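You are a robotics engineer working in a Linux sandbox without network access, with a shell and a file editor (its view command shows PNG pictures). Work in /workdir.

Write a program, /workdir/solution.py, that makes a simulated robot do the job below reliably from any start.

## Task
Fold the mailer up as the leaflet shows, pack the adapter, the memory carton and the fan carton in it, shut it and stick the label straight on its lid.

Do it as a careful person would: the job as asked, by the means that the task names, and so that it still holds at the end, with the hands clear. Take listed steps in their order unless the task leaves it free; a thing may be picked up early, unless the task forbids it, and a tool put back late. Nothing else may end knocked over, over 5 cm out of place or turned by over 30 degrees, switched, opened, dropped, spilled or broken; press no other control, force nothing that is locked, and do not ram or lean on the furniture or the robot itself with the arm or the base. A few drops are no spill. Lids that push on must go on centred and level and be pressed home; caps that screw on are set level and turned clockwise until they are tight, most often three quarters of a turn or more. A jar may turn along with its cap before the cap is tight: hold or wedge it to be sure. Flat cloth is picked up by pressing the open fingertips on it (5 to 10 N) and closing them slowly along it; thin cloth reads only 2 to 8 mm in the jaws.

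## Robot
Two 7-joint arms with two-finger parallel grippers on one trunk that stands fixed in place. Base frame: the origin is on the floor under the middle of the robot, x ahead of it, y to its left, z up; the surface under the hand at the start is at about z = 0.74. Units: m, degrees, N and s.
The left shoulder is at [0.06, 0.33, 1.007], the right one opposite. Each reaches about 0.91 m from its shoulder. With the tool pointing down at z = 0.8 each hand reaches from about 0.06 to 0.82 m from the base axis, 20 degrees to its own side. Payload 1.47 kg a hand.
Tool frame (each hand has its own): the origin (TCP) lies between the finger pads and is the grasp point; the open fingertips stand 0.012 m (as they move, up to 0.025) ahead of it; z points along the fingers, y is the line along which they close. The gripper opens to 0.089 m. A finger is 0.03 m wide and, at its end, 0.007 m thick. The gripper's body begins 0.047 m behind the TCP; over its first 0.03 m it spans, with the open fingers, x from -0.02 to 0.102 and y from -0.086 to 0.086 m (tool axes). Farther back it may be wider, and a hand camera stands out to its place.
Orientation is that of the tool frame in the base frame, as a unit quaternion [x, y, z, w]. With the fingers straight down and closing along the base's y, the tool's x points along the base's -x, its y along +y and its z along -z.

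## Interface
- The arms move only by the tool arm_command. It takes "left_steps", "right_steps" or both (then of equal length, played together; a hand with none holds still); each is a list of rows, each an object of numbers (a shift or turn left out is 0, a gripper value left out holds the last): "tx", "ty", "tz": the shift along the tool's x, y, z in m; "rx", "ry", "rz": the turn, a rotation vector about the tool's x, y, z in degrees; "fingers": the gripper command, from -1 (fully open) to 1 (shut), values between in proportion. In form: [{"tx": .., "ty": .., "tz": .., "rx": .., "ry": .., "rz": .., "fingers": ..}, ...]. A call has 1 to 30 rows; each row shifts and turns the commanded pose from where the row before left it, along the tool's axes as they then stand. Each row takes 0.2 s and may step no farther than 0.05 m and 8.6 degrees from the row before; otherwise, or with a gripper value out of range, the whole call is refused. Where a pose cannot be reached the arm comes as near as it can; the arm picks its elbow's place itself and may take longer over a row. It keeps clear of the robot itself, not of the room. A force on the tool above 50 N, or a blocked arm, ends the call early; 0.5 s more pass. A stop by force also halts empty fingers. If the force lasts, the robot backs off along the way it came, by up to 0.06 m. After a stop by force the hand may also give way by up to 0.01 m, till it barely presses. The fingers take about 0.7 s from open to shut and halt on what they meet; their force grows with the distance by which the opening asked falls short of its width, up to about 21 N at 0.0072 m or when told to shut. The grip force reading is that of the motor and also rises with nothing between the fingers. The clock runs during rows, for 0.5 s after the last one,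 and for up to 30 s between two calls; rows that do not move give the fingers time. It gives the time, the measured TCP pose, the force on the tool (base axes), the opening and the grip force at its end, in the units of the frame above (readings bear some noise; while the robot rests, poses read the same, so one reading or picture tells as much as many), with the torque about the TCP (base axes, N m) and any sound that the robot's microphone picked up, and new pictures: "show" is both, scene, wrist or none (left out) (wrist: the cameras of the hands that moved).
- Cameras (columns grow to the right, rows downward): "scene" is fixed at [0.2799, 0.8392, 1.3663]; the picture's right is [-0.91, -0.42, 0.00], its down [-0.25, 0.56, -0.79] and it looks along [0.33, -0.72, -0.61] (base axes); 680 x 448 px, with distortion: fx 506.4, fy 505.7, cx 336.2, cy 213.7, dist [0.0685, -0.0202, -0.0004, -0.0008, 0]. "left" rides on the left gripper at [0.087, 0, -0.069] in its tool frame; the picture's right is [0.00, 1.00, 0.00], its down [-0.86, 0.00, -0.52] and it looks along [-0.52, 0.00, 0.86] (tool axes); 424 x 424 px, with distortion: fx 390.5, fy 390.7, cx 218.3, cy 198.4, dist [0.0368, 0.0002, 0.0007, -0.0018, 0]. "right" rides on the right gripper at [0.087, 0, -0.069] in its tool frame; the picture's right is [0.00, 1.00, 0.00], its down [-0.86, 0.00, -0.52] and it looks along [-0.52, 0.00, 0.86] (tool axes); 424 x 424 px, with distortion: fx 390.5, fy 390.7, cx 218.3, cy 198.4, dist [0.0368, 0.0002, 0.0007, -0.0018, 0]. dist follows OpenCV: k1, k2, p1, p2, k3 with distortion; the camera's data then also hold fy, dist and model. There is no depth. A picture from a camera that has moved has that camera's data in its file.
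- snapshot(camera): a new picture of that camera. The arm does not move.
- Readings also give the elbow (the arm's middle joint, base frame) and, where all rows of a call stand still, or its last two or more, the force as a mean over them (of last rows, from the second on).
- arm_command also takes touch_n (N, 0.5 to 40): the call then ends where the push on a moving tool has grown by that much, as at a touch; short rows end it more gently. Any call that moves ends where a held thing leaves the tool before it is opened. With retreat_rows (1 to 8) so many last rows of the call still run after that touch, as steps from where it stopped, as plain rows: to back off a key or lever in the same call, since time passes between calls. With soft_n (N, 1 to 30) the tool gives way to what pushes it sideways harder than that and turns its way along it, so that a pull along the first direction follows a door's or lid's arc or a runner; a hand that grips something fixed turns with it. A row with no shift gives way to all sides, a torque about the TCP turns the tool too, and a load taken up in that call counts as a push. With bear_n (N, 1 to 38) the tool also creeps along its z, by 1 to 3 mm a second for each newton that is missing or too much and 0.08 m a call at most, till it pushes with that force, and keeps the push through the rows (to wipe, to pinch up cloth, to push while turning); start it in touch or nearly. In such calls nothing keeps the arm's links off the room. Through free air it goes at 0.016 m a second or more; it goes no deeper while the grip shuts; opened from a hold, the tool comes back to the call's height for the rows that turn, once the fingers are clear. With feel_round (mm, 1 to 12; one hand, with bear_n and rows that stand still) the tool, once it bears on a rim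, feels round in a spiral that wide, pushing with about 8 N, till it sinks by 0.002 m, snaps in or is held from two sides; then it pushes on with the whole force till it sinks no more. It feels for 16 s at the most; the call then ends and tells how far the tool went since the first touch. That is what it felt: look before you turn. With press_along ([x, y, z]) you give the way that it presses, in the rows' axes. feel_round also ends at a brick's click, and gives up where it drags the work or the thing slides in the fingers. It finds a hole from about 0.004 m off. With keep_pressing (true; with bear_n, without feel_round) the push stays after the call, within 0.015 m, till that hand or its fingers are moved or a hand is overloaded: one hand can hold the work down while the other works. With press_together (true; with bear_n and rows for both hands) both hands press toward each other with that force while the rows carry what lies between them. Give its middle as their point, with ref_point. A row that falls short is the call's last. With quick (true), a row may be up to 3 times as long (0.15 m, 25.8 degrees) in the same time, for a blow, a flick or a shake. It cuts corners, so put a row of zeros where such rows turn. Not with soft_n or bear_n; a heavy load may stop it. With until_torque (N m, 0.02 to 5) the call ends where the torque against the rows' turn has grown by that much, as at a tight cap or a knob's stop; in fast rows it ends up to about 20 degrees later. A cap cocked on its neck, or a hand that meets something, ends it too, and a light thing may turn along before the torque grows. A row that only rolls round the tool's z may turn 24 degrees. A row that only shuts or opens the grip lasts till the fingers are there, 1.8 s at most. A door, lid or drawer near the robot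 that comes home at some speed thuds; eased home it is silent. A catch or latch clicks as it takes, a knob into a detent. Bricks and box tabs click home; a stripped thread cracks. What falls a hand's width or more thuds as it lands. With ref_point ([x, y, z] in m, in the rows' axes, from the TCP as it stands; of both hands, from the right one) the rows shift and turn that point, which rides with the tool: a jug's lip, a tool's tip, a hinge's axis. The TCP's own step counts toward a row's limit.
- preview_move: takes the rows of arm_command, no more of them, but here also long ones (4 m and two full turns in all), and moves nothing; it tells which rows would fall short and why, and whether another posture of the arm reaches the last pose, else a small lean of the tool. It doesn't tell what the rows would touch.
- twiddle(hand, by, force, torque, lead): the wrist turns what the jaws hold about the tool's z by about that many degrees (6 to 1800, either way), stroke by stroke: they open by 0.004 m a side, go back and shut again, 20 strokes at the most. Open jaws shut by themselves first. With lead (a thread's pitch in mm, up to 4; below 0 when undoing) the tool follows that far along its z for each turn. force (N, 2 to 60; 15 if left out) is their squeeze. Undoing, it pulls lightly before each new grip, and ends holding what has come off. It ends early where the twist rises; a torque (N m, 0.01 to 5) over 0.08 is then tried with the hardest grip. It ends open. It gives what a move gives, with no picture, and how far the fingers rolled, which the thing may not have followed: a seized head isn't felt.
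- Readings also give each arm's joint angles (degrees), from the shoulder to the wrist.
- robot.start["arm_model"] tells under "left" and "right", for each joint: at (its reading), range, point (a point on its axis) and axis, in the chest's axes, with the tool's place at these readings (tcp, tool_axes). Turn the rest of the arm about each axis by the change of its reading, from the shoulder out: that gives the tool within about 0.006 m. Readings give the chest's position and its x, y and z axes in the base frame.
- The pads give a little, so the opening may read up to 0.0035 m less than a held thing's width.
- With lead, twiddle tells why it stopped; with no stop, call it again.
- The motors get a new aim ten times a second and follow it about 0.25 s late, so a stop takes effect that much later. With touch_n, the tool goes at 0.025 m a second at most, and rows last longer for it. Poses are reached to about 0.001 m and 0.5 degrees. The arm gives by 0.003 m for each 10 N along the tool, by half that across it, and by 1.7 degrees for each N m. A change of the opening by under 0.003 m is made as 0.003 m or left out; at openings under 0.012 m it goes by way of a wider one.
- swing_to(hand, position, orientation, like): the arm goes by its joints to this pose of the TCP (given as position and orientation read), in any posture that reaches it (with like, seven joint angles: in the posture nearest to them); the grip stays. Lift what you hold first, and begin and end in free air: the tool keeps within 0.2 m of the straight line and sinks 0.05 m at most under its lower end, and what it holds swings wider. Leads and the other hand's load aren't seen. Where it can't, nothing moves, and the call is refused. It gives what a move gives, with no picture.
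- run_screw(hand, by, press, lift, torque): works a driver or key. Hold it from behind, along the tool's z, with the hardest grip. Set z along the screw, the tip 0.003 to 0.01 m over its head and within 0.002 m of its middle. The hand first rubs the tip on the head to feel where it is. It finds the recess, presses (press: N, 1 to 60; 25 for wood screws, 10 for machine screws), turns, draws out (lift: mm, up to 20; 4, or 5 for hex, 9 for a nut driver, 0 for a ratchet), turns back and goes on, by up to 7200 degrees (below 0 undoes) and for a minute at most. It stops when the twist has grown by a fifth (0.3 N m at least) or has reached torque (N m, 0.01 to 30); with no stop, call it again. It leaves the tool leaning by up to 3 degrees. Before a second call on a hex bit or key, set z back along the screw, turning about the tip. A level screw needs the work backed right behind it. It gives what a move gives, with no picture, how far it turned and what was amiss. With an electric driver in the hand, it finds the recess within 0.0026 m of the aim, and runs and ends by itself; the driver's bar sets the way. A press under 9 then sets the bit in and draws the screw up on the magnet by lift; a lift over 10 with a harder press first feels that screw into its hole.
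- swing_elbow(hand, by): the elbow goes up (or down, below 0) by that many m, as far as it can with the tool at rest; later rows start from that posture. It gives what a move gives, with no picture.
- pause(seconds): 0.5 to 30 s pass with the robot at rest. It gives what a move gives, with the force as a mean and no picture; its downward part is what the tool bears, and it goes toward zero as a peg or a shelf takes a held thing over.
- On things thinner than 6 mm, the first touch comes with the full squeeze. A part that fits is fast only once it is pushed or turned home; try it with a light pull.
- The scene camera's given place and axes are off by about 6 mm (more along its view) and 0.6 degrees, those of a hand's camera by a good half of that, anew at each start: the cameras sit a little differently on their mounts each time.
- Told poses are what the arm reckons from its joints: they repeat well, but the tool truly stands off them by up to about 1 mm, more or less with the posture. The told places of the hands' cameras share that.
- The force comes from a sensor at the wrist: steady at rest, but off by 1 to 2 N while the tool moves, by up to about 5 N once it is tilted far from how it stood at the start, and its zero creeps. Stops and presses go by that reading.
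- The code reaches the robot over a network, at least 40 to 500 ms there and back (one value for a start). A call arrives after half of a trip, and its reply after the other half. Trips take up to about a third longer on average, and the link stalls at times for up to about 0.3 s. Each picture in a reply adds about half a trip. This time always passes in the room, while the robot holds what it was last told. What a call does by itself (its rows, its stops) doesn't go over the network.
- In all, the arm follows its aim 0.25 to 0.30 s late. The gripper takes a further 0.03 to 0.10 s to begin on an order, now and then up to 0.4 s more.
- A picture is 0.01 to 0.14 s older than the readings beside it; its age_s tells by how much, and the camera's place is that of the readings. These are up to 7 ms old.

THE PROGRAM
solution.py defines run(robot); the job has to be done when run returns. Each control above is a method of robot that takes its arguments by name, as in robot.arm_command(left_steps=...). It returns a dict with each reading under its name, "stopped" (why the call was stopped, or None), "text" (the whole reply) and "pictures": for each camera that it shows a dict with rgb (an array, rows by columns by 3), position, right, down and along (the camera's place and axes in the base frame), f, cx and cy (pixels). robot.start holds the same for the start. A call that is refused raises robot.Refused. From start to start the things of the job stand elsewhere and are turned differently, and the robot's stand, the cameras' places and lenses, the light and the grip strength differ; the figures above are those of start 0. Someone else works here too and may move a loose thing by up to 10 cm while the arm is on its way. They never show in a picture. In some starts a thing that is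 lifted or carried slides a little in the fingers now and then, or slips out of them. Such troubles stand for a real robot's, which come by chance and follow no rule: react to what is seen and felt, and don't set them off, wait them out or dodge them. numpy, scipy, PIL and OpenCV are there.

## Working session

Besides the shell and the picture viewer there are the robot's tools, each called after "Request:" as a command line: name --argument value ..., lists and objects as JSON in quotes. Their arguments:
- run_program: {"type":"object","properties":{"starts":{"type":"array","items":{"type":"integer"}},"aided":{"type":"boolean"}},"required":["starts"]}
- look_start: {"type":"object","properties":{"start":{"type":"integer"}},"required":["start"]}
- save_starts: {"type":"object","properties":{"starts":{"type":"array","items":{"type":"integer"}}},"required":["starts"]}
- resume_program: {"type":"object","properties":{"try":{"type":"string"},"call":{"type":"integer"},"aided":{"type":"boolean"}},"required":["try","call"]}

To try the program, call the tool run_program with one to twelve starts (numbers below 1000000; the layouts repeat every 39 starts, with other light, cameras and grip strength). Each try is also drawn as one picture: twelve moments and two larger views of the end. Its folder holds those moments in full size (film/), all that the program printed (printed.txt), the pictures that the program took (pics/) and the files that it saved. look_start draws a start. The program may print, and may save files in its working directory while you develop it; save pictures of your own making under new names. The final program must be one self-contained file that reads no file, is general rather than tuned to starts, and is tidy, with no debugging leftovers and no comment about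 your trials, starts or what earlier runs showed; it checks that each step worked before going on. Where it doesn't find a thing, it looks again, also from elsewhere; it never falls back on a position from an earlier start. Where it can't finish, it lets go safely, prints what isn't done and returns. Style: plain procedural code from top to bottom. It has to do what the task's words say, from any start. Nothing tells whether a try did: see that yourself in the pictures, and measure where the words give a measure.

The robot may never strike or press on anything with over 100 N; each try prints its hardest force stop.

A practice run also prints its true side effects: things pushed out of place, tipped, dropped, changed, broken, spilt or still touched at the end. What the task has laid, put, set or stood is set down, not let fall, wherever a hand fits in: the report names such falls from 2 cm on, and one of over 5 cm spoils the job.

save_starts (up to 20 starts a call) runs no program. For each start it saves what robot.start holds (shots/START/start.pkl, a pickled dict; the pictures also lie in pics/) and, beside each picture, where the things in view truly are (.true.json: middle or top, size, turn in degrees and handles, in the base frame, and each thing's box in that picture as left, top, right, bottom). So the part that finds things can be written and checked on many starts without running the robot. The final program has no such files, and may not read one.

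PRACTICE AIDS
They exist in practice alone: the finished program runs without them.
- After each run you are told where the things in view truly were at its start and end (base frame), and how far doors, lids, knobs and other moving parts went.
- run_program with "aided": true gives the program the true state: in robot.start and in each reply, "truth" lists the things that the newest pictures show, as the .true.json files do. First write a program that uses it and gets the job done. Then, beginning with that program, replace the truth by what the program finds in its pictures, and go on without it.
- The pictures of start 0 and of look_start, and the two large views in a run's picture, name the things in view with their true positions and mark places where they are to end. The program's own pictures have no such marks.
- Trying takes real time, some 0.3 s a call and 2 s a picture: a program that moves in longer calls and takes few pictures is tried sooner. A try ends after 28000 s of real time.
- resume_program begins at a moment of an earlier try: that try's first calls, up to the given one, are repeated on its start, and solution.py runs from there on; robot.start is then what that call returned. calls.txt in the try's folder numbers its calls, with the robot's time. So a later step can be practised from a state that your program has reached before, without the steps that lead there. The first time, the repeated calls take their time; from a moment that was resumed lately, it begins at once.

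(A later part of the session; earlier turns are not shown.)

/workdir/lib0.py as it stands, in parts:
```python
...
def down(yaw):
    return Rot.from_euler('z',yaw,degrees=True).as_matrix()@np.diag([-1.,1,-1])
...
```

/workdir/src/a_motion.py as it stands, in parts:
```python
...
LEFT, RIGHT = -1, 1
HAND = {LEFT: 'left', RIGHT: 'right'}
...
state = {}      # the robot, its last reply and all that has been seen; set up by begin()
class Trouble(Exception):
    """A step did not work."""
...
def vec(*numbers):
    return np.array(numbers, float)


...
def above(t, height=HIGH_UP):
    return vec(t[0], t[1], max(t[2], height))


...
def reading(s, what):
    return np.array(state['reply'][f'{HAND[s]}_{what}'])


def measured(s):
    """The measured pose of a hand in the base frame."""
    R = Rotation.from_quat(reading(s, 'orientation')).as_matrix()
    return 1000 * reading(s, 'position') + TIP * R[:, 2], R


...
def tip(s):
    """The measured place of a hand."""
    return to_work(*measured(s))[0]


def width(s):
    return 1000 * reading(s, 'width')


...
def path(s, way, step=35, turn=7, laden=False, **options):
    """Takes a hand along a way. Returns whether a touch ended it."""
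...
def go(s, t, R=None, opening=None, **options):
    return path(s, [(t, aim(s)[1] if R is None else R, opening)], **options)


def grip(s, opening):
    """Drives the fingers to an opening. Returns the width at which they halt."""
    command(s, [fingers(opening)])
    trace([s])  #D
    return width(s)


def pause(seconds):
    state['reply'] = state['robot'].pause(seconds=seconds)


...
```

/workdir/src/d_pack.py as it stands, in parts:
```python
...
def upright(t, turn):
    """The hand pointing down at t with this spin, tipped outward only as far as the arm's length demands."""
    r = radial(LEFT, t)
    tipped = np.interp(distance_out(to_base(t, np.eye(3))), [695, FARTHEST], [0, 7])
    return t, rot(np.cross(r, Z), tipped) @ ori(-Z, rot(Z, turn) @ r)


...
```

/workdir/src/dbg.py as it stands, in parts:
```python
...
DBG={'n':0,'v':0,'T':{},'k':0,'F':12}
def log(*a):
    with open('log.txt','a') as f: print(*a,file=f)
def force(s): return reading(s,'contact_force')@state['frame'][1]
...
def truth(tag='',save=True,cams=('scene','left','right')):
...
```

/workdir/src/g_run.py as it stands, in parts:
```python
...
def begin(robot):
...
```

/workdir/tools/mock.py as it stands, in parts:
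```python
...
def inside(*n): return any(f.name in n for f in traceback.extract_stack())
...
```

```bash
cd /workdir && cat src/dbg.py; cat r2.py; cat src/g_run.py; sed -n 467,500p runs/105_start160/calls.txt; ls runs/105_start160/*.pkl; ls runs/105_start160/pics | sed -n 1,400p | tr '\n' ' ' | cut -c1-3000
```

```text
import pickle, time, traceback
np.set_printoptions(precision=1, suppress=True, linewidth=200)
DBG={'n':0,'v':0,'T':{},'k':0,'F':12}
def log(*a):
    with open('log.txt','a') as f: print(*a,file=f)
def force(s): return reading(s,'contact_force')@state['frame'][1]
def trace(ways):
    r=state['reply']
    for s in ways:
        e=tip(s)-aim(s)[0];f=force(s)
        import sys;who=[sys._getframe(i).f_code.co_name for i in (2,3)]
        if DBG['v'] or (abs(f).max()>DBG['F'] or abs(e).max()>7) and not('withdraw' in who or who[0]=='overbend_back' and abs(f).max()<42) or r.get('heard'):
            log(' c%d'%state['robot'].n,HAND[s][0],tip(s).round(),*(('e',e.round()) if abs(e).max()>1.5 else ()),'F',f.round(),'w%.1f'%width(s),r.get('heard') or '')
    if 'short' in r['text']: log('   SHORT',[l for l in r['text'].split('\n') if 'short' in l],[np.degrees(joints(s)).round() for s in ways])
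def short(n):
    if isinstance(n,tuple): n=HAND[n[1]]+' '+{'outer':'outer wall','top':'wall top','inner':'inner wall','wing':'lid wing'}.get(n[0],n[0])
    n={'front':'front wall','back':'back wall','flap':'tuck flap'}.get(n,n)
    return ''.join(w[0] for w in n.split()).upper()
def true_angles(T): return {short(n[7:]):t['now'] for n,t in T.items() if 'now' in t}
def truth(tag='',save=True,cams=('scene','left','right')):
    pass
    DBG['T']={};ims=[]
    for cam in cams:
        r=state['robot'].snapshot(camera=cam)
        ims.append(cv2.resize(r['pictures'][cam]['rgb'][...,::-1],(644 if cam=='scene' else 424,424)))
    if save:
        DBG['n']+=1;cv2.imwrite(f"s{DBG['n']:02d}_{tag}.png",np.hstack(ims))
    T=DBG['T'];m=T.get('mailer')
    log('  #',DBG['n'],tag,' '.join('%s=%.0f'%kv for kv in sorted(true_angles(T).items()) if abs(kv[1]-DBG.get('A',{}).get(kv[0],0))>=1.5),*((to_work(1000*np.array(m['centre']),np.eye(3))[0].round(),'%.0f'%(m['yaw']-yaw_of(state['frame'][1])),m['tilt']) if m else ()))
    return T
def slim(p): return {k:(cv2.imencode('.png',v)[1] if k=='rgb' else np.packbits(v>0) if k=='clear' else v) for k,v in p.items() if k not in('light','warm','red')}
def keep(kind,pics,**more):
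    DBG['k']+=1;pickle.dump(dict(pics=[slim(p) for p in pics],T=DBG['T'],state={k:v for k,v in state.items() if k not in('robot','reply')},**more),open('%s%02d.pkl'%(kind,DBG['k']),'wb'))
def report(pics,pose,angles,share,free):
    keep('m',pics,free=free);T=DBG['T'];m=T.get('mailer');A=true_angles(T);mine={short(k):v for k,v in angles.items()};F=[short(k) for k in free] if not isinstance(free,str) else []
    o=['%s=%.0f/%s'%(k,mine.get(k,0),'%.0f'%A[k] if k in A else '') for k in sorted({*A,*F}) if k in F or abs(A[k]-mine.get(k,0))>5];DBG['A']=A
    e=((pose[0]-1000*np.array(m['centre']))@pose[1])[:2] if m else np.zeros(2);m=m if m and (abs(e).max()>2 or abs(yaw_of(pose[1])-m['yaw'])>1) else None
    log('c%d box'%state['robot'].n,pose[0][:2].round(),'%.1f sh%.2f'%(yaw_of(pose[1]),share),*(('err',((pose[0]-1000*np.array(m['centre']))@pose[1])[:2],'%.1f'%(yaw_of(pose[1])-m['yaw'])) if m else ()),*o,free if isinstance(free,str) else '')
def report_thing(name,score,pose,pic,always=0):
    m=DBG['T'].get(name);e=pose[0]-1000*np.r_[m['centre'][:2],m['foot_top_z'][1]] if m else np.zeros(3);a=(yaw_of(pose[1])-m['yaw']+45)%90-45 if m else 0
    if score<0.93 or abs(e).max()>2.5 or abs(a)>1.5 or always: keep('t',[pic],name=name);log('c%d'%state['robot'].n,name,*{state['face'][name]}-{'top'},'%.2f'%score,to_work(*pose)[0].round(),round(yaw_of(to_work(*pose)[1])),'err',e,'%.1f'%a)
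class Count:
    def __init__(me,r): me.r=r;me.n=0;me.start=r.start;me.Refused=r.Refused
    def __getattr__(me,k):
        def f(**kw):
            me.n+=1;out=getattr(me.r,k)(**kw)
            st=out.get('stopped')
            if st and (DBG['v'] or 'changed by as much' not in st and ('left the tool' not in st or DBG.get('laden'))): log('   STOP c%d'%me.n,st[:230])
            if k=='snapshot': DBG['T']={**DBG['T'],**{t['name']:t for t in out.get('truth',[])}}
            elif k=='arm_command' and min(state['aim'][s][0][2] for s in HAND if HAND[s]+'_steps' in kw)<880: DBG['T']={}
            return out
        return f
def trouble_seen():
    import sys;e=sys.exc_info()[1]
    log('TROUBLE c%d'%state['robot'].n,str(e)[:200],*[f.name for f in traceback.extract_tb(e.__traceback__)[1:]],*DBG.pop('cf',()));truth('trouble')
def mark(name):
    if name!='find_thing': log('==',name,'c%d'%state['robot'].n,*DBG.pop('cf',()))
    pickle.dump({k:v for k,v in state.items() if k not in('robot','reply')},open('state%d.pkl'%state['robot'].n,'wb'))
def init(robot):
    state.update(robot=Count(robot));DBG['t0']=time.time();DBG['step']=0
    state['aim']={s:measured(s) for s in HAND};DBG['aided']='truth' in robot.start
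    if RESUME: state['robot'].n=RESUME[0];state.update(pickle.loads(RESUME[1]))

_path=path;DROPS={'adapter':vec(-118,-15,98),'memory carton':vec(-45,-12,98),'fan carton':vec(-80,-13,98)}
def path(s,way,*a,laden=False,**k):
    name=laden and len(way)>3 and state['order'][len(state['packed'])]
    if name in DROPS:
        t=DROPS.pop(name);_path(s,way[:-2]+[(t,between(way[-3],way[-2],(t[0]-way[-3][0][0])/(way[-2][0][0]-way[-3][0][0]))[1])]);grip(s,ITEMS[name][1]+8)
        raise Trouble('forced drop')
    return _path(s,way,*a,laden=laden,**k)
STEPS[12:]=[('x',truth,'packed')]


# ---------------------------------------------------------------- The job

def begin(robot):
    state.update(
        robot=robot, reply=robot.start,
        frame=BENCH,                        # the work frame
        angles={},                          # how far each crease is folded
        edge=None,                          # the bench's near edge
        mount={}, grey={},                  # each hand camera's offset on its mount and its tint of the bench
        things={},                          # the pose of each thing's top, as last seen
        face=dict.fromkeys(LOOKS, 'top'),   # which face of it is up
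        lifted=set(), packed=[], labelled=False)
    state['aim'] = {s: measured(s) for s in HAND}
    init(robot)  #D


def free_hands():
    """Sets down what is held, lets go and raises both hands."""
    for s in sorted(HAND, key=lambda s: -tip(s)[2]):
        state['aim'][s] = measured(s)
        if tip(s)[2] < 250:
            with suppress(Trouble, state['robot'].Refused):
                if reading(s, 'grasp_force') > 5 and 36 < width(s) < 58:
                    go(s, vec(*tip(s)[:2], 5), touch_n=5)
                if width(s) > EMPTY:
                    grip(s, max(30, width(s) + 10))
                withdraw(s)
                park(s)


def attempt(step, *arguments):
    """Does a step. After trouble it frees the hands, looks for the mailer again and tries anew."""
    DBG['step'] = DBG.get('step', 0) + 1  #D
    if DBG['step'] <= state.get('step', 0): return  #D
    for tried in range(TRIES):
        try:
            if tried and step is not survey:
                locate('front', 'back')
            step(*arguments)
            state['step'] = DBG['step']; mark(step.__name__)  #D
            return
        except (Trouble, state['robot'].Refused):
            trouble_seen()  #D
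            free_hands()
            if tried == TRIES - 1:
                raise


def run(robot):
    begin(robot)
    to_do = ['fold the mailer', *(f'pack the {name}' for name in ITEMS), 'shut the lid', 'stick the label on']
    try:
        attempt(survey)
        for name in (*ITEMS, 'label'):
            attempt(find_thing, name)

        attempt(crease_walls)
        attempt(overbend_back)
        attempt(fold_side, LEFT)
        attempt(fold_side, RIGHT)
        to_do.remove('fold the mailer')

        for name in packing_order():
            attempt(pack, name)
            to_do.remove(f'pack the {name}')

        attempt(bend_lid, LEFT)
        attempt(bend_lid, RIGHT)
        attempt(shut_lid)
        to_do.remove('shut the lid')

        attempt(lay_label)
        attempt(smooth_label)
        print('The mailer is folded, packed, shut and labelled.')
    except (Trouble, robot.Refused) as trouble:
        log('GAVE UP')  #D
        print(f'Stopped: {trouble}. Not done: {"; ".join(to_do)}.')
467 764.9 s arm_command
468 769.7 s swing_to
469 770.5 s arm_command
470 771.3 s arm_command
471 771.4 s snapshot
472 776.0 s swing_to
473 777.2 s arm_command
474 778.0 s arm_command
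475 778.1 s snapshot
476 779.6 s arm_command
477 779.7 s snapshot
478 781.0 s arm_command
479 785.7 s swing_to
480 787.3 s arm_command
481 787.4 s snapshot
482 787.7 s snapshot
483 789.0 s arm_command
484 790.7 s arm_command
485 792.0 s arm_command
486 798.6 s arm_command
487 803.2 s arm_command
488 805.5 s arm_command
489 807.1 s arm_command
490 807.9 s arm_command
491 809.5 s arm_command
492 811.5 s arm_command
493 814.4 s swing_to
494 815.6 s arm_command
495 816.4 s arm_command
496 816.5 s snapshot
497 817.4 s swing_to
498 818.2 s arm_command
499 819.0 s arm_command
500 819.1 s snapshot
runs/105_start160/m01.pkl
runs/105_start160/m05.pkl
runs/105_start160/m06.pkl
runs/105_start160/m07.pkl
runs/105_start160/m08.pkl
runs/105_start160/m09.pkl
runs/105_start160/m10.pkl
runs/105_start160/m11.pkl
runs/105_start160/m13.pkl
runs/105_start160/m15.pkl
runs/105_start160/m19.pkl
runs/105_start160/m21.pkl
runs/105_start160/m23.pkl
runs/105_start160/m24.pkl
runs/105_start160/m25.pkl
runs/105_start160/m27.pkl
runs/105_start160/state105.pkl
runs/105_start160/state191.pkl
runs/105_start160/state227.pkl
runs/105_start160/state284.pkl
runs/105_start160/state340.pkl
runs/105_start160/state383.pkl
runs/105_start160/state46.pkl
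runs/105_start160/state467.pkl
runs/105_start160/state507.pkl
runs/105_start160/state548.pkl
runs/105_start160/state57.pkl
runs/105_start160/state577.pkl
runs/105_start160/state604.pkl
runs/105_start160/state650.pkl
runs/105_start160/state68.pkl
runs/105_start160/state715.pkl
runs/105_start160/state94.pkl
runs/105_start160/t02.pkl
runs/105_start160/t03.pkl
runs/105_start160/t04.pkl
runs/105_start160/t12.pkl
runs/105_start160/t14.pkl
runs/105_start160/t16.pkl
runs/105_start160/t17.pkl
runs/105_start160/t18.pkl
runs/105_start160/t20.pkl
runs/105_start160/t22.pkl
runs/105_start160/t26.pkl
runs/105_start160/t28.pkl
000_left.json 000_left.png 000_right.json 000_right.png 000_scene.json 000_scene.png 005_left.json 005_left.png 010_right.json 010_right.png 014_left.json 014_left.png 019_right.json 019_right.png 024_right.json 024_right.png 029_left.json 029_left.png 035_left.json 035_left.png 041_left.json 041_left.png 046_right.json 046_right.png 052_right.json 052_right.png 061_left.json 061_left.png 066_left.json 066_left.png 068_left.json 068_left.png 074_left.json 074_left.png 079_left.json 079_left.png 081_left.json 081_left.png 087_left.json 087_left.png 092_left.json 092_left.png 097_left.json 097_left.png 099_left.json 099_left.png 105_left.json 105_left.png 110_left.json 110_left.png 112_left.json 112_left.png 118_right.json 118_right.png 122_right.json 122_right.png 125_right.json 125_right.png 130_left.json 130_left.png 135_right.json 135_right.png 138_right.json 138_right.png 158_left.json 158_left.png 163_right.json 163_right.png 166_right.json 166_right.png 183_left.json 183_left.png 187_right.json 187_right.png 191_right.json 191_right.png 219_left.json 219_left.png 223_right.json 223_right.png 227_left.json 227_left.png 258_left.json 258_left.png 263_right.json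 263_right.png 266_left.json 266_left.png 274_left.json 274_left.png 320_left.json 320_left.png 325_right.json 325_right.png 328_right.json 328_right.png 335_right.json 335_right.png 380_left.json 380_left.png 384_right.json 384_right.png 389_left.json 389_left.png 393_left.json 393_left.png 395_left.json 395_left.png 399_right.json 399_right.png 400_left.json 400_left.png 418_left.json 418_left.png 422_right.json 422_right.png 426_left.json 426_left.png 428_left.json 428_left.png 434_left.json 434_left.png 438_left.json 438_left.png 440_left.json 440_left.png 444_right.json 444_right.png 445_left.json 445_left.png 450_scene.json 450_scene.png 451_left.json 451_left.png 452_right.json 452_right.png 460_left.json 460_left.png 464_right.json 464_right.png 468_left.json 468_left.png 470_left.json 470_left.png 475_left.json 475_left.png 479_left.json 479_left.png 482_left.json 482_left.png 486_right.json 486_right.png 487_left.json 487_left.png 505_left.json 505_left.png 509_right.json 509_right.png 513_left.json 513_left.png 515_left.json 515_left.png 520_left.json 520_left.png 524_left.json 524_left.png 526_left.json 526_left.png 530_right.json 530_right.png 531_left.json 531_left.png 546_left.json 546_left.png 550_right.json 550_right.png 554_left.json 554_left.png 556_left.json 556_left.png 560_left.json 560_left.png 594_left.json 594_left.png 596_left.json 596_left.png 600_right.json 600_right.png 603_right.json 603_right.png 624_left.json 624_left.png 628_right.json 628_right.png 630_right.json 630_right.png 633_left.json 633_left.png 654_left.json 654_left.png 658_right.json 658_right.png 663_right.json 663_right.png 667_right.json 667_right.png 669_right.json 669_right.png 686_left.json 686_left.png 760_left.json 760_left.png 764_right.json 764_right.png 768_right.json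 768_right.png 
```

```bash
cd /workdir && cat > r3.py <<'E'

def run(robot):
    begin(robot); state['aim']={s:measured(s) for s in HAND}; DBG['v']=1
    log(robot.start['text'][:900]); log(tip(LEFT), force(LEFT), width(LEFT))
    truth('a')
    pause(1); log(force(LEFT), reading(LEFT,'torque'))
    go(LEFT, vec(43.7,0,19.7), touch_n=5, laden=True)
    truth('b')
E
./mk r3.py 105_start160 467
```

```text
(no output)
```

Request:
resume_program --try "105_start160" --call 487

```text
start 160: the program ran to its end; ended at 808 s after 8 calls; force stops 0; side effects: post fan is still touched; picture: runs/106_start160/film.png
truly, at the start (base frame, m): mailer middle [0.44, 0.252, 0.741], turned -107.0 degrees; adapter middle [0.477, 0.554, 0.758], turned -69.0 degrees; mailer inside top [0.443, 0.25, 0.743], turned -107.0 degrees; memory carton middle [0.406, 0.528, 0.754], turned -69.0 degrees; fan carton middle [0.33, 0.499, 0.755], turned -69.0 degrees; label middle [0.504, -0.14, 0.815], turned -74.0 degrees; mailer right inner wall middle [0.383, 0.066, 0.741], turned to 0.0 degrees (shut 90.0, open 0.0); mailer right back ear middle [0.491, 0.114, 0.741], turned to 0.0 degrees (shut 90.0, open 0.0); mailer right wall top middle [0.393, 0.099, 0.741], turned to 0.0 degrees (shut 90.0, open 0.0); mailer right outer wall middle [0.403, 0.132, 0.741], turned to -0.0 degrees (shut 90.0, open 0.0); label feeder middle [0.54, -0.13, 0.777], turned -74.0 degrees; mailer right lid wing middle [0.581, 0.098, 0.741], turned to 0.0 degrees (shut 90.0, open 0.0); grey work tray middle [0.4, 0.526, 0.744], turned -69.0 degrees; mailer left inner wall middle [0.497, 0.437, 0.741], turned to 0.0 degrees (shut 90.0, open 0.0); mailer left front ear middle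 [0.388, 0.389, 0.741], turned to -0.0 degrees (shut 90.0, open 0.0); mailer left wall top middle [0.486, 0.404, 0.741], turned to 0.0 degrees (shut 90.0, open 0.0)
truly, at the end (base frame, m): mailer middle [0.49, 0.119, 0.741], turned -88.0 degrees; adapter middle [0.489, 0.167, 0.755], turned 2.0 degrees; mailer inside top [0.494, 0.119, 0.743], turned -88.0 degrees; memory carton middle [0.488, 0.123, 0.751], turned 2.0 degrees; fan carton middle [0.491, 0.074, 0.798], turned 2.0 degrees; label middle [0.504, -0.14, 0.815], turned -74.0 degrees; mailer right wall top middle [0.493, 0.029, 0.805], turned to 85.3 degrees (shut 90.0, open 0.0); mailer right inner wall middle [0.493, 0.033, 0.774], turned to 94.0 degrees (shut 90.0, open 0.0); mailer right outer wall middle [0.494, 0.026, 0.773], turned to 89.6 degrees (shut 90.0, open 0.0); mailer right front ear middle [0.461, 0.028, 0.772], turned to 89.5 degrees (shut 90.0, open 0.0); mailer lid middle [0.55, 0.121, 0.862], turned to 0.3 degrees (shut 90.0, open 0.0); mailer back wall middle [0.55, 0.121, 0.773], turned to 89.5 degrees (shut 90.0, open 0.0); mailer front wall middle [0.431, 0.117, 0.773], turned to 89.8 degrees (shut 90.0, open 0.0); mailer right lid wing middle [0.554, 0.016, 0.863], turned to 0.1 degrees (shut 90.0, open 0.0); mailer left wall top middle [0.487, 0.209, 0.805], turned to 84.7 degrees (shut 90.0, open 0.0); mailer left inner wall middle [0.487, 0.205, 0.774], turned to 94.7 degrees (shut 90.0, open 0.0)
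truly, parts that move: mailer right inner wall turns from 90 (shut) to 0 (open) degrees: 0 at the start, 0 to 110 on the way, 94 at the end; mailer right back ear turns from 90 (shut) to 0 (open) degrees: 0 at the start, -71.5 to 157 on the way, 89.5 at the end; mailer right wall top turns from 90 (shut) to 0 (open) degrees: 0 at the start, -0.1 to 99.5 on the way, 85.3 at the end; mailer right outer wall turns from 90 (shut) to 0 (open) degrees: -0 at the start, -0 to 90.4 on the way, 89.6 at the end; mailer right lid wing turns from 90 (shut) to 0 (open) degrees: 0 at the start, 0 to 0.1 on the way, 0.1 at the end; mailer left inner wall turns from 90 (shut) to 0 (open) degrees: 0 at the start, 0 to 110.6 on the way, 94.7 at the end; mailer left front ear turns from 90 (shut) to 0 (open) degrees: -0 at the start, -1.4 to 154.6 on the way, 89.5 at the end; mailer left wall top turns from 90 (shut) to 0 (open) degrees: 0 at the start, 0 to 99.4 on the way, 84.7 at the end
```

```bash
cd /workdir && cat runs/106*/log.txt | cut -c1-400; cd runs/106*; python3 -c "
import cv2,numpy as np
cv2.imwrite('/tmp/a.png',np.vstack([cv2.imread('s01_a.png'),cv2.imread('s02_b.png')]))"
```

```text
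clock: 803.2
left_position: [0.4929, 0.0741, 0.8501]
left_orientation: [-0.017, 1.0, 0.0, 0.001]
left_contact_force: [-0.4, -0.4, 0.3]
left_torque: [0.03, -0.09, 0.01]
left_width: 0.0535
left_grasp_force: 7.4
left_joint angles: [23.2, 14.8, 7.8, 118.9, -2.8, 46.3, -145.4]
left_elbow: [0.172, 0.274, 1.2767]
right_position: [0.458, -0.1159, 1.0795]
right_orientation: [0.883, 0.039, 0.322, -0.34]
right_contact_force: [-1.2, 1.2, -0.8]
right_torque: [0.01, -0.17, -0.16]
right_width: 0.0884
right_grasp_force: 0.1
right_joint angles: [19.8, -33.4, 5.1, 148.8, 65.9, 24.4, -32.0]
right_elbow: [-0.0519, -0.3662, 1.2799]
left joints allow a turn about the tool's z of: [30.0, -360.0]
chest position: [0.0, 0.0001, 1.007]
chest axes: [[1.0, 0.0, 0.0], [0.0, 1.0, 0.0], [0.0, 0.0, 1.0]]
[44.1  1.2 85.9] [ 0.4 -0.4  0.3] 53.5
  # 1 a 
[-0.1 -0.7 -0.2] [-0.  -0.1  0. ]
   STOP c472 stopped in row 2 (left hand): the force on the tool changed by as much as was asked; the commanded pose now lies on the row's line, as far along as the tool got
 c472 l [43.  1. 53.] F [ 0. -1. -0.] w53.5 
  # 2 b 
```

View /tmp/a.png

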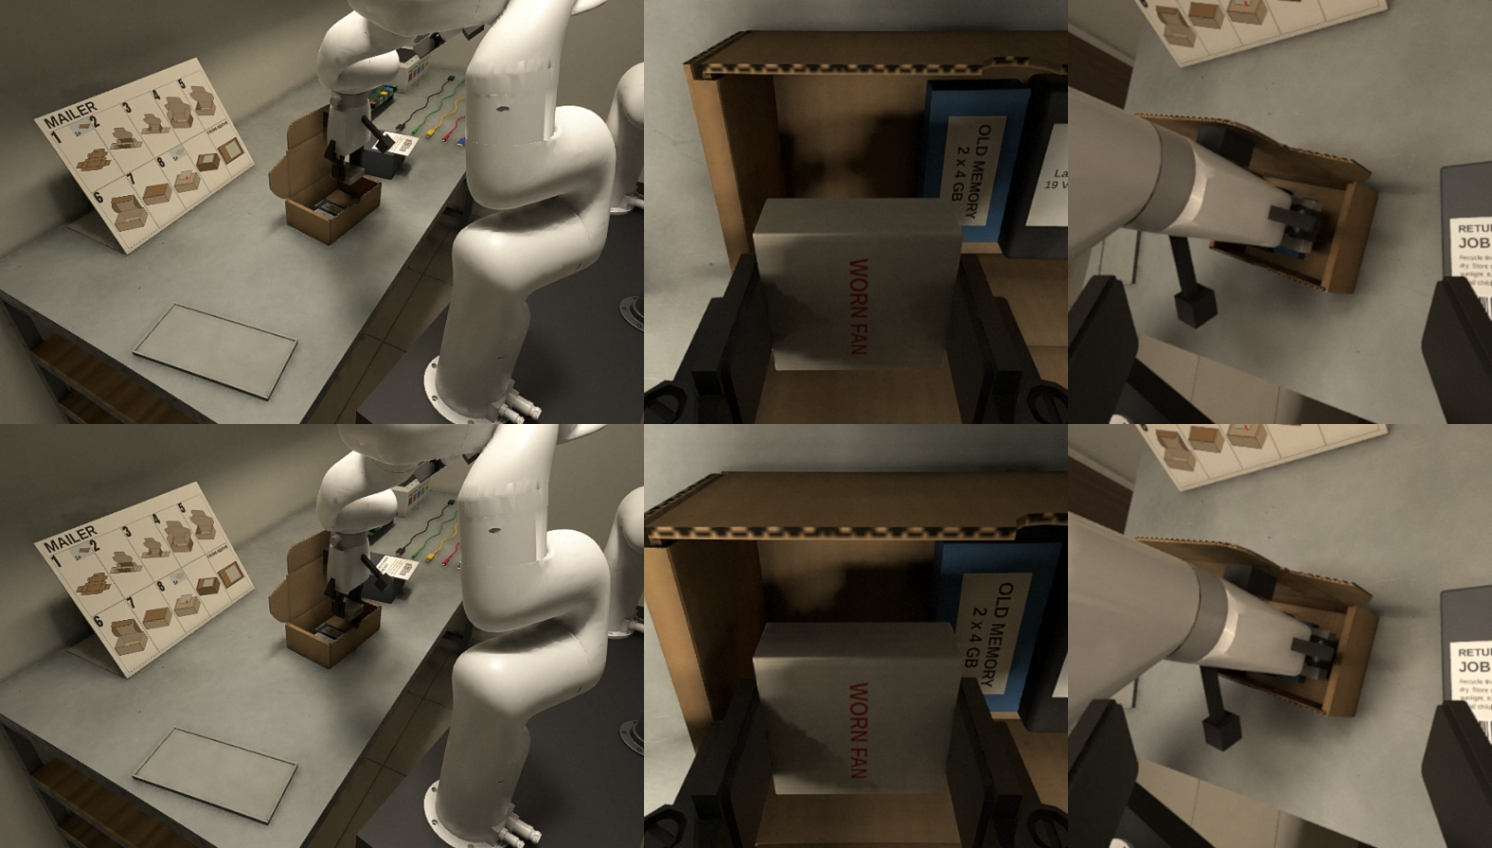

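```bash
cd /workdir && ./ed <<'E'
@d_
    """Ways down to an item at t, from there to above the box, and down into it."""
=>
    """Ways down to an item at t, from there to above the box, and down into it, keeping clear of its rim."""
@d_
def bring_ways(t, camera, inside):
=>
def bring_ways(t, camera, inside, wide):
@d_
    across.append((vec(inside[0], 0, min(86, across[-1][0][2])), level))
    return [upright(t + z * Z, first) for z in (100, 28, 0)], across, [(inside, level)]
=>
    clear = min(inside[0], 66 - wide / 2)
    across.append((vec(clear, 0, min(86, across[-1][0][2])), level))
    into = [(place, level) for place in (vec(clear, 0, 48), above(inside, 43), inside)]
    return [upright(t + z * Z, first) for z in (100, 28, 0)], across, into
@d_
axes[:, 0], inside) for turn in turns)
=>
axes[:, 0], inside, wide) for turn in turns)
@d_
    go(LEFT, inside, touch_n=5, laden=True)
=>
    path(LEFT, into, touch_n=5, laden=True)
@d_
    grip(LEFT, wide + 6)
=>
    if tip(LEFT)[2] > inside[2] + 30:
        path(LEFT, across[::-1] + [down[1]], laden=True)
        raise Trouble(f'the {name} did not go down into the box')
    grip(LEFT, wide + 6)
E
./mk r1.py 105_start160 467; grep -n "ITEMS =" -A4 src/*.py; cat src/b_zlook.py
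```

```text
src/b_vision.py:26:ITEMS = {'adapter': (88, 44, 24), 'memory carton': (78, 40, 17), 'fan carton': (54, 54, 18)}
src/b_vision.py-27-TRAY_HEIGHT, FEEDER_HEIGHT = 6, 75
src/b_vision.py-28-
src/b_vision.py-29-# How the things look from above: rectangles, each with the channel that steps at its border and by how much.
src/b_vision.py-30-LOOKS = {


# ---------------------------------------------------------------- Looking

EYE, EYE_TILT = vec(87, 0, -69 - TIP), 31.2

# Where things are looked for: ahead of the mailer and out to their side of it.
SEARCH_SPOTS = ((110, 310), (260, 290), (-30, 340), (130, 470), (60, 170))


def gaze(eye, target, top):
    """The hand pose that puts its camera at eye, looking at target, with the picture's top toward top."""
    R = ori(target - eye, top) @ rot(Y, EYE_TILT)
    return eye - R @ EYE, R


def picture(s):
    pic = state['robot'].snapshot(camera=HAND[s])['pictures'][HAND[s]]
    return develop(s, pic, hand_parts(s)[2:] + hand_parts(-s))


def look(s, eyes, target, turns=(0, -70, 70)):
    """Takes a picture of the target from each of these places, with the easiest of these turns of the camera."""
    def ways_of(s, turn):
        return [[gaze(eye, target, rot(Z, turn) @ radial(s, eyes[0])) for eye in eyes]]

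    way, = ways_of(*easiest([(s, turn) for turn in turns], ways_of))
    enter(s, way, OPEN, above(way[0][0]))
    pics = []
    for pose in way:
        go(s, *pose)
        pics.append(picture(s))
    if aim(s)[0][2] < HIGH_UP:
        go(s, above(aim(s)[0]), step=45)
    return pics


def look_aside(s):
    return look(s, [vec(520, -470 * s, 520)], vec(620, -410 * s, 0), [0])


def survey():
    """Finds the flat blank and the bench's edge, and learns how the hand cameras sit on their mounts."""
    state['frame'], state['mount'] = BENCH, {s: np.zeros(6) for s in HAND}
    pics = look_aside(LEFT) + look_aside(RIGHT)
    for s in HAND:
        pics += look(s, [vec(500, -150 * s, 520)], vec(560, -110 * s, 0), [0])
        warmths = np.concatenate([pic['warm'][pic['clear'] > 0] for pic in pics if pic['hand'] == s])
        state['grey'][s] = np.percentile(warmths, 20)
    pose = search_mailer(pics, {}, pose_at(520, 0, -90), (220, 440), 64, 20)
    middle = to_work(*pose)[0]
    for s in HAND:
        look_aside(-s)
        for turn in (-75, 75):
            pics += look(s, [middle - 60 * radial(s, middle) + 380 * Z], middle - 10 * X, [turn])
    pose, _, share = fit_mailer(pics, {}, pose, calibrate=True)
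    state['edge'], score = find_edge(pics)
    report(pics, pose, {}, share, 'edge %.0f %.0f %.1f' % (state['edge'][0][:2] @ state['edge'][1][:2, 1], yaw_of(state['edge'][1]) + 90, score))  #D
    if share < 0.7 or score < 2:
        raise Trouble('the flat mailer was not found')
    state['frame'] = pose
    park(RIGHT)


def locate(*free, hands=(LEFT, RIGHT)):
    """Finds the mailer anew, with the angles of these creases. A wing's angle shows only from above."""
    for eye in (vec(290, -10, 430), vec(210, -90, 520)):
        pose, angles, pics = state['frame'], state['angles'], []
        for s in hands:
            overhead = [vec(80 * s, -110, 430)] if ('wing', s) in free or len(hands) < 2 else []
            pics += look(s, overhead + [drawn_in(s, eye * [s, 1, 1], 510)], vec(0, 25, 55), [0])
        if fit_mailer(pics, angles, pose, free)[2] < 0.7:
            pose = search_mailer(pics, angles, pose, (130, 130), 48, 10)
        pose, angles, share = fit_creases(pics, angles, pose, free)
        report(pics, pose, angles, share, free)  #D
        if share > MATCH:
            state['frame'], state['angles'] = pose, angles
            return
    raise Trouble('the mailer was not found')


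def check_creases(least):
    """Finds the mailer anew and checks that these creases stand at these angles or more."""
    locate(*least)
    if any(state['angles'][name] < angle for name, angle in least.items()):
        raise Trouble('the card has sprung back')


def confirm(s, **angles):
    """Checks through the camera of an idle hand that the mailer has not moved; these creases may have turned."""
    pic = picture(s)
    pose, _, share = fit_mailer([pic], {**state['angles'], **angles}, state['frame'], angles)
    t, R = to_work(*pose)
    DBG.setdefault('cf', []).append('%.1f/%.1f/%.0f' % (np.linalg.norm(t), yaw_of(R), 100 * share))  #D
    if share < 0.85 or np.linalg.norm(t) > 4: keep('c', [pic], free=angles)  #D
    if share < 0.45 or np.linalg.norm(t) > 7 or abs(yaw_of(R)) > 3.5:
        raise Trouble('the mailer has moved')


def viewpoint(s, spot, share, aside, height):
    """A place over a spot of the base frame, drawn by this share toward where the arm moves most freely."""
    inward = vec(500, -300 * s, spot[2]) - spot
    return to_work(spot + share * inward + [aside * np.sign(560 - spot[0]), 0, height], np.eye(3))[0]


def look_round(s, name, spot):
    """Looks for a thing round a spot at the height of its top and measures it from close by. Gives its pose or None."""
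    pic, = look(s, [viewpoint(s, spot, 0.4, 0, 450)], viewpoint(s, spot, 0, 0, 0))
    score, pose = search_thing(name, unclaimed(pic, name), spot, 240)
    if score < 0.55 or (abs(to_work(*pose)[0][:2]) < (90, 60)).all():
        return None
    over_the_box = state['angles'] and abs(viewpoint(s, pose[0], 0.25, 0, 0)[0]) <= 240
    high = 400 if over_the_box else 250
    eyes = [viewpoint(s, pose[0], 0.25, 130, high), viewpoint(s, pose[0], 0.25, 0, high + 10)]
    pics = look(s, eyes, to_work(*pose)[0])
    score, pose = fit_thing(name, pics, search_thing(name, pics[1], pose[0], 20)[1])
    report_thing(name, score, pose, pics[1], state['face'][name] != 'top')  #D
    return pose if score > MATCH and -12 < pose[0][2] - spot[2] < 6 else None


def find_thing(name):
    """Looks for a thing where it was last seen, then round about. Returns the pose of its top."""
    s = RIGHT if name == 'label' else LEFT
    spots = [state['frame'][0] + [x, -s * y, 0] for x, y in SEARCH_SPOTS]
    if name in state['things']:
        spots.insert(0, state['things'].pop(name)[0])
    for face in faces(name):
        state['face'][name] = face
        top = BENCH[0][2] + (FEEDER_HEIGHT if name == 'label' else TRAY_HEIGHT + size(name)[2])
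        for x, y, _ in spots:
            pose = look_round(s, name, vec(x, y, top))
            if pose:
                state['things'][name] = pose
                return pose
    raise Trouble(f'the {name} was not found')
```

Request:
resume_program --try "105_start160" --call 467

```text
start 160: the program ran to its end; ended at 1164 s after 247 calls; force stops 0; side effects: none; picture: runs/107_start160/film.png
truly, at the start (base frame, m): mailer middle [0.44, 0.252, 0.741], turned -107.0 degrees; adapter middle [0.477, 0.554, 0.758], turned -69.0 degrees; mailer inside top [0.443, 0.25, 0.743], turned -107.0 degrees; memory carton middle [0.406, 0.528, 0.754], turned -69.0 degrees; fan carton middle [0.33, 0.499, 0.755], turned -69.0 degrees; label middle [0.504, -0.14, 0.815], turned -74.0 degrees; mailer right inner wall middle [0.383, 0.066, 0.741], turned to 0.0 degrees (shut 90.0, open 0.0); mailer right back ear middle [0.491, 0.114, 0.741], turned to 0.0 degrees (shut 90.0, open 0.0); mailer right wall top middle [0.393, 0.099, 0.741], turned to 0.0 degrees (shut 90.0, open 0.0); mailer right outer wall middle [0.403, 0.132, 0.741], turned to -0.0 degrees (shut 90.0, open 0.0); label feeder middle [0.54, -0.13, 0.777], turned -74.0 degrees; mailer right lid wing middle [0.581, 0.098, 0.741], turned to 0.0 degrees (shut 90.0, open 0.0); grey work tray middle [0.4, 0.526, 0.744], turned -69.0 degrees; mailer left inner wall middle [0.497, 0.437, 0.741], turned to 0.0 degrees (shut 90.0, open 0.0); mailer left front ear middle [0.388, 0.389, 0.741], turned to -0.0 degrees (shut 90.0, open 0.0); mailer left wall top middle [0.486, 0.404, 0.741], turned to 0.0 degrees (shut 90.0, open 0.0)
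truly, at the end (base frame, m): label middle [0.505, 0.096, 0.804], turned -87.0 degrees; label feeder middle [0.54, -0.13, 0.777], turned -74.0 degrees; mailer right wall top middle [0.508, 0.029, 0.805], turned to 85.2 degrees (shut 90.0, open 0.0); mailer left wall top middle [0.499, 0.209, 0.805], turned to 84.7 degrees (shut 90.0, open 0.0); mailer right outer wall middle [0.509, 0.026, 0.773], turned to 89.6 degrees (shut 90.0, open 0.0); mailer right lid wing middle [0.509, 0.039, 0.779], turned to 93.6 degrees (shut 90.0, open 0.0); mailer right inner wall middle [0.508, 0.033, 0.774], turned to 94.1 degrees (shut 90.0, open 0.0); mailer left lid wing middle [0.501, 0.2, 0.779], turned to 91.5 degrees (shut 90.0, open 0.0); mailer left outer wall middle [0.499, 0.213, 0.773], turned to 89.6 degrees (shut 90.0, open 0.0); mailer left inner wall middle [0.5, 0.205, 0.774], turned to 94.6 degrees (shut 90.0, open 0.0); mailer lid middle [0.505, 0.119, 0.802], turned to 91.5 degrees (shut 90.0, open 0.0); mailer front wall middle [0.445, 0.116, 0.773], turned to 89.4 degrees (shut 90.0, open 0.0); mailer tuck flap middle [0.448, 0.116, 0.772], turned to 88.1 degrees (shut 90.0, open 0.0); mailer back wall middle [0.562, 0.122, 0.773], turned to 90.8 degrees (shut 90.0, open 0.0); grey work tray middle [0.4, 0.526, 0.744], turned -69.0 degrees; yellow plug middle [0.529, -0.364, 0.746], turned 10.0 degrees
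truly, parts that move: mailer right inner wall turns from 90 (shut) to 0 (open) degrees: 0 at the start, 0 to 110 on the way, 94.1 at the end; mailer right back ear turns from 90 (shut) to 0 (open) degrees: 0 at the start, -71.5 to 157 on the way, 89.5 at the end; mailer right wall top turns from 90 (shut) to 0 (open) degrees: 0 at the start, -0.1 to 99.5 on the way, 85.2 at the end; mailer right outer wall turns from 90 (shut) to 0 (open) degrees: -0 at the start, -0 to 90.4 on the way, 89.6 at the end; mailer right lid wing turns from 90 (shut) to 0 (open) degrees: 0 at the start, 0 to 163.5 on the way, 93.6 at the end; mailer left inner wall turns from 90 (shut) to 0 (open) degrees: 0 at the start, 0 to 110.6 on the way, 94.6 at the end; mailer left front ear turns from 90 (shut) to 0 (open) degrees: -0 at the start, -1.4 to 154.6 on the way, 89.5 at the end; mailer left wall top turns from 90 (shut) to 0 (open) degrees: 0 at the start, 0 to 99.4 on the way, 84.7 at the end
The mailer is folded, packed, shut and labelled.
```

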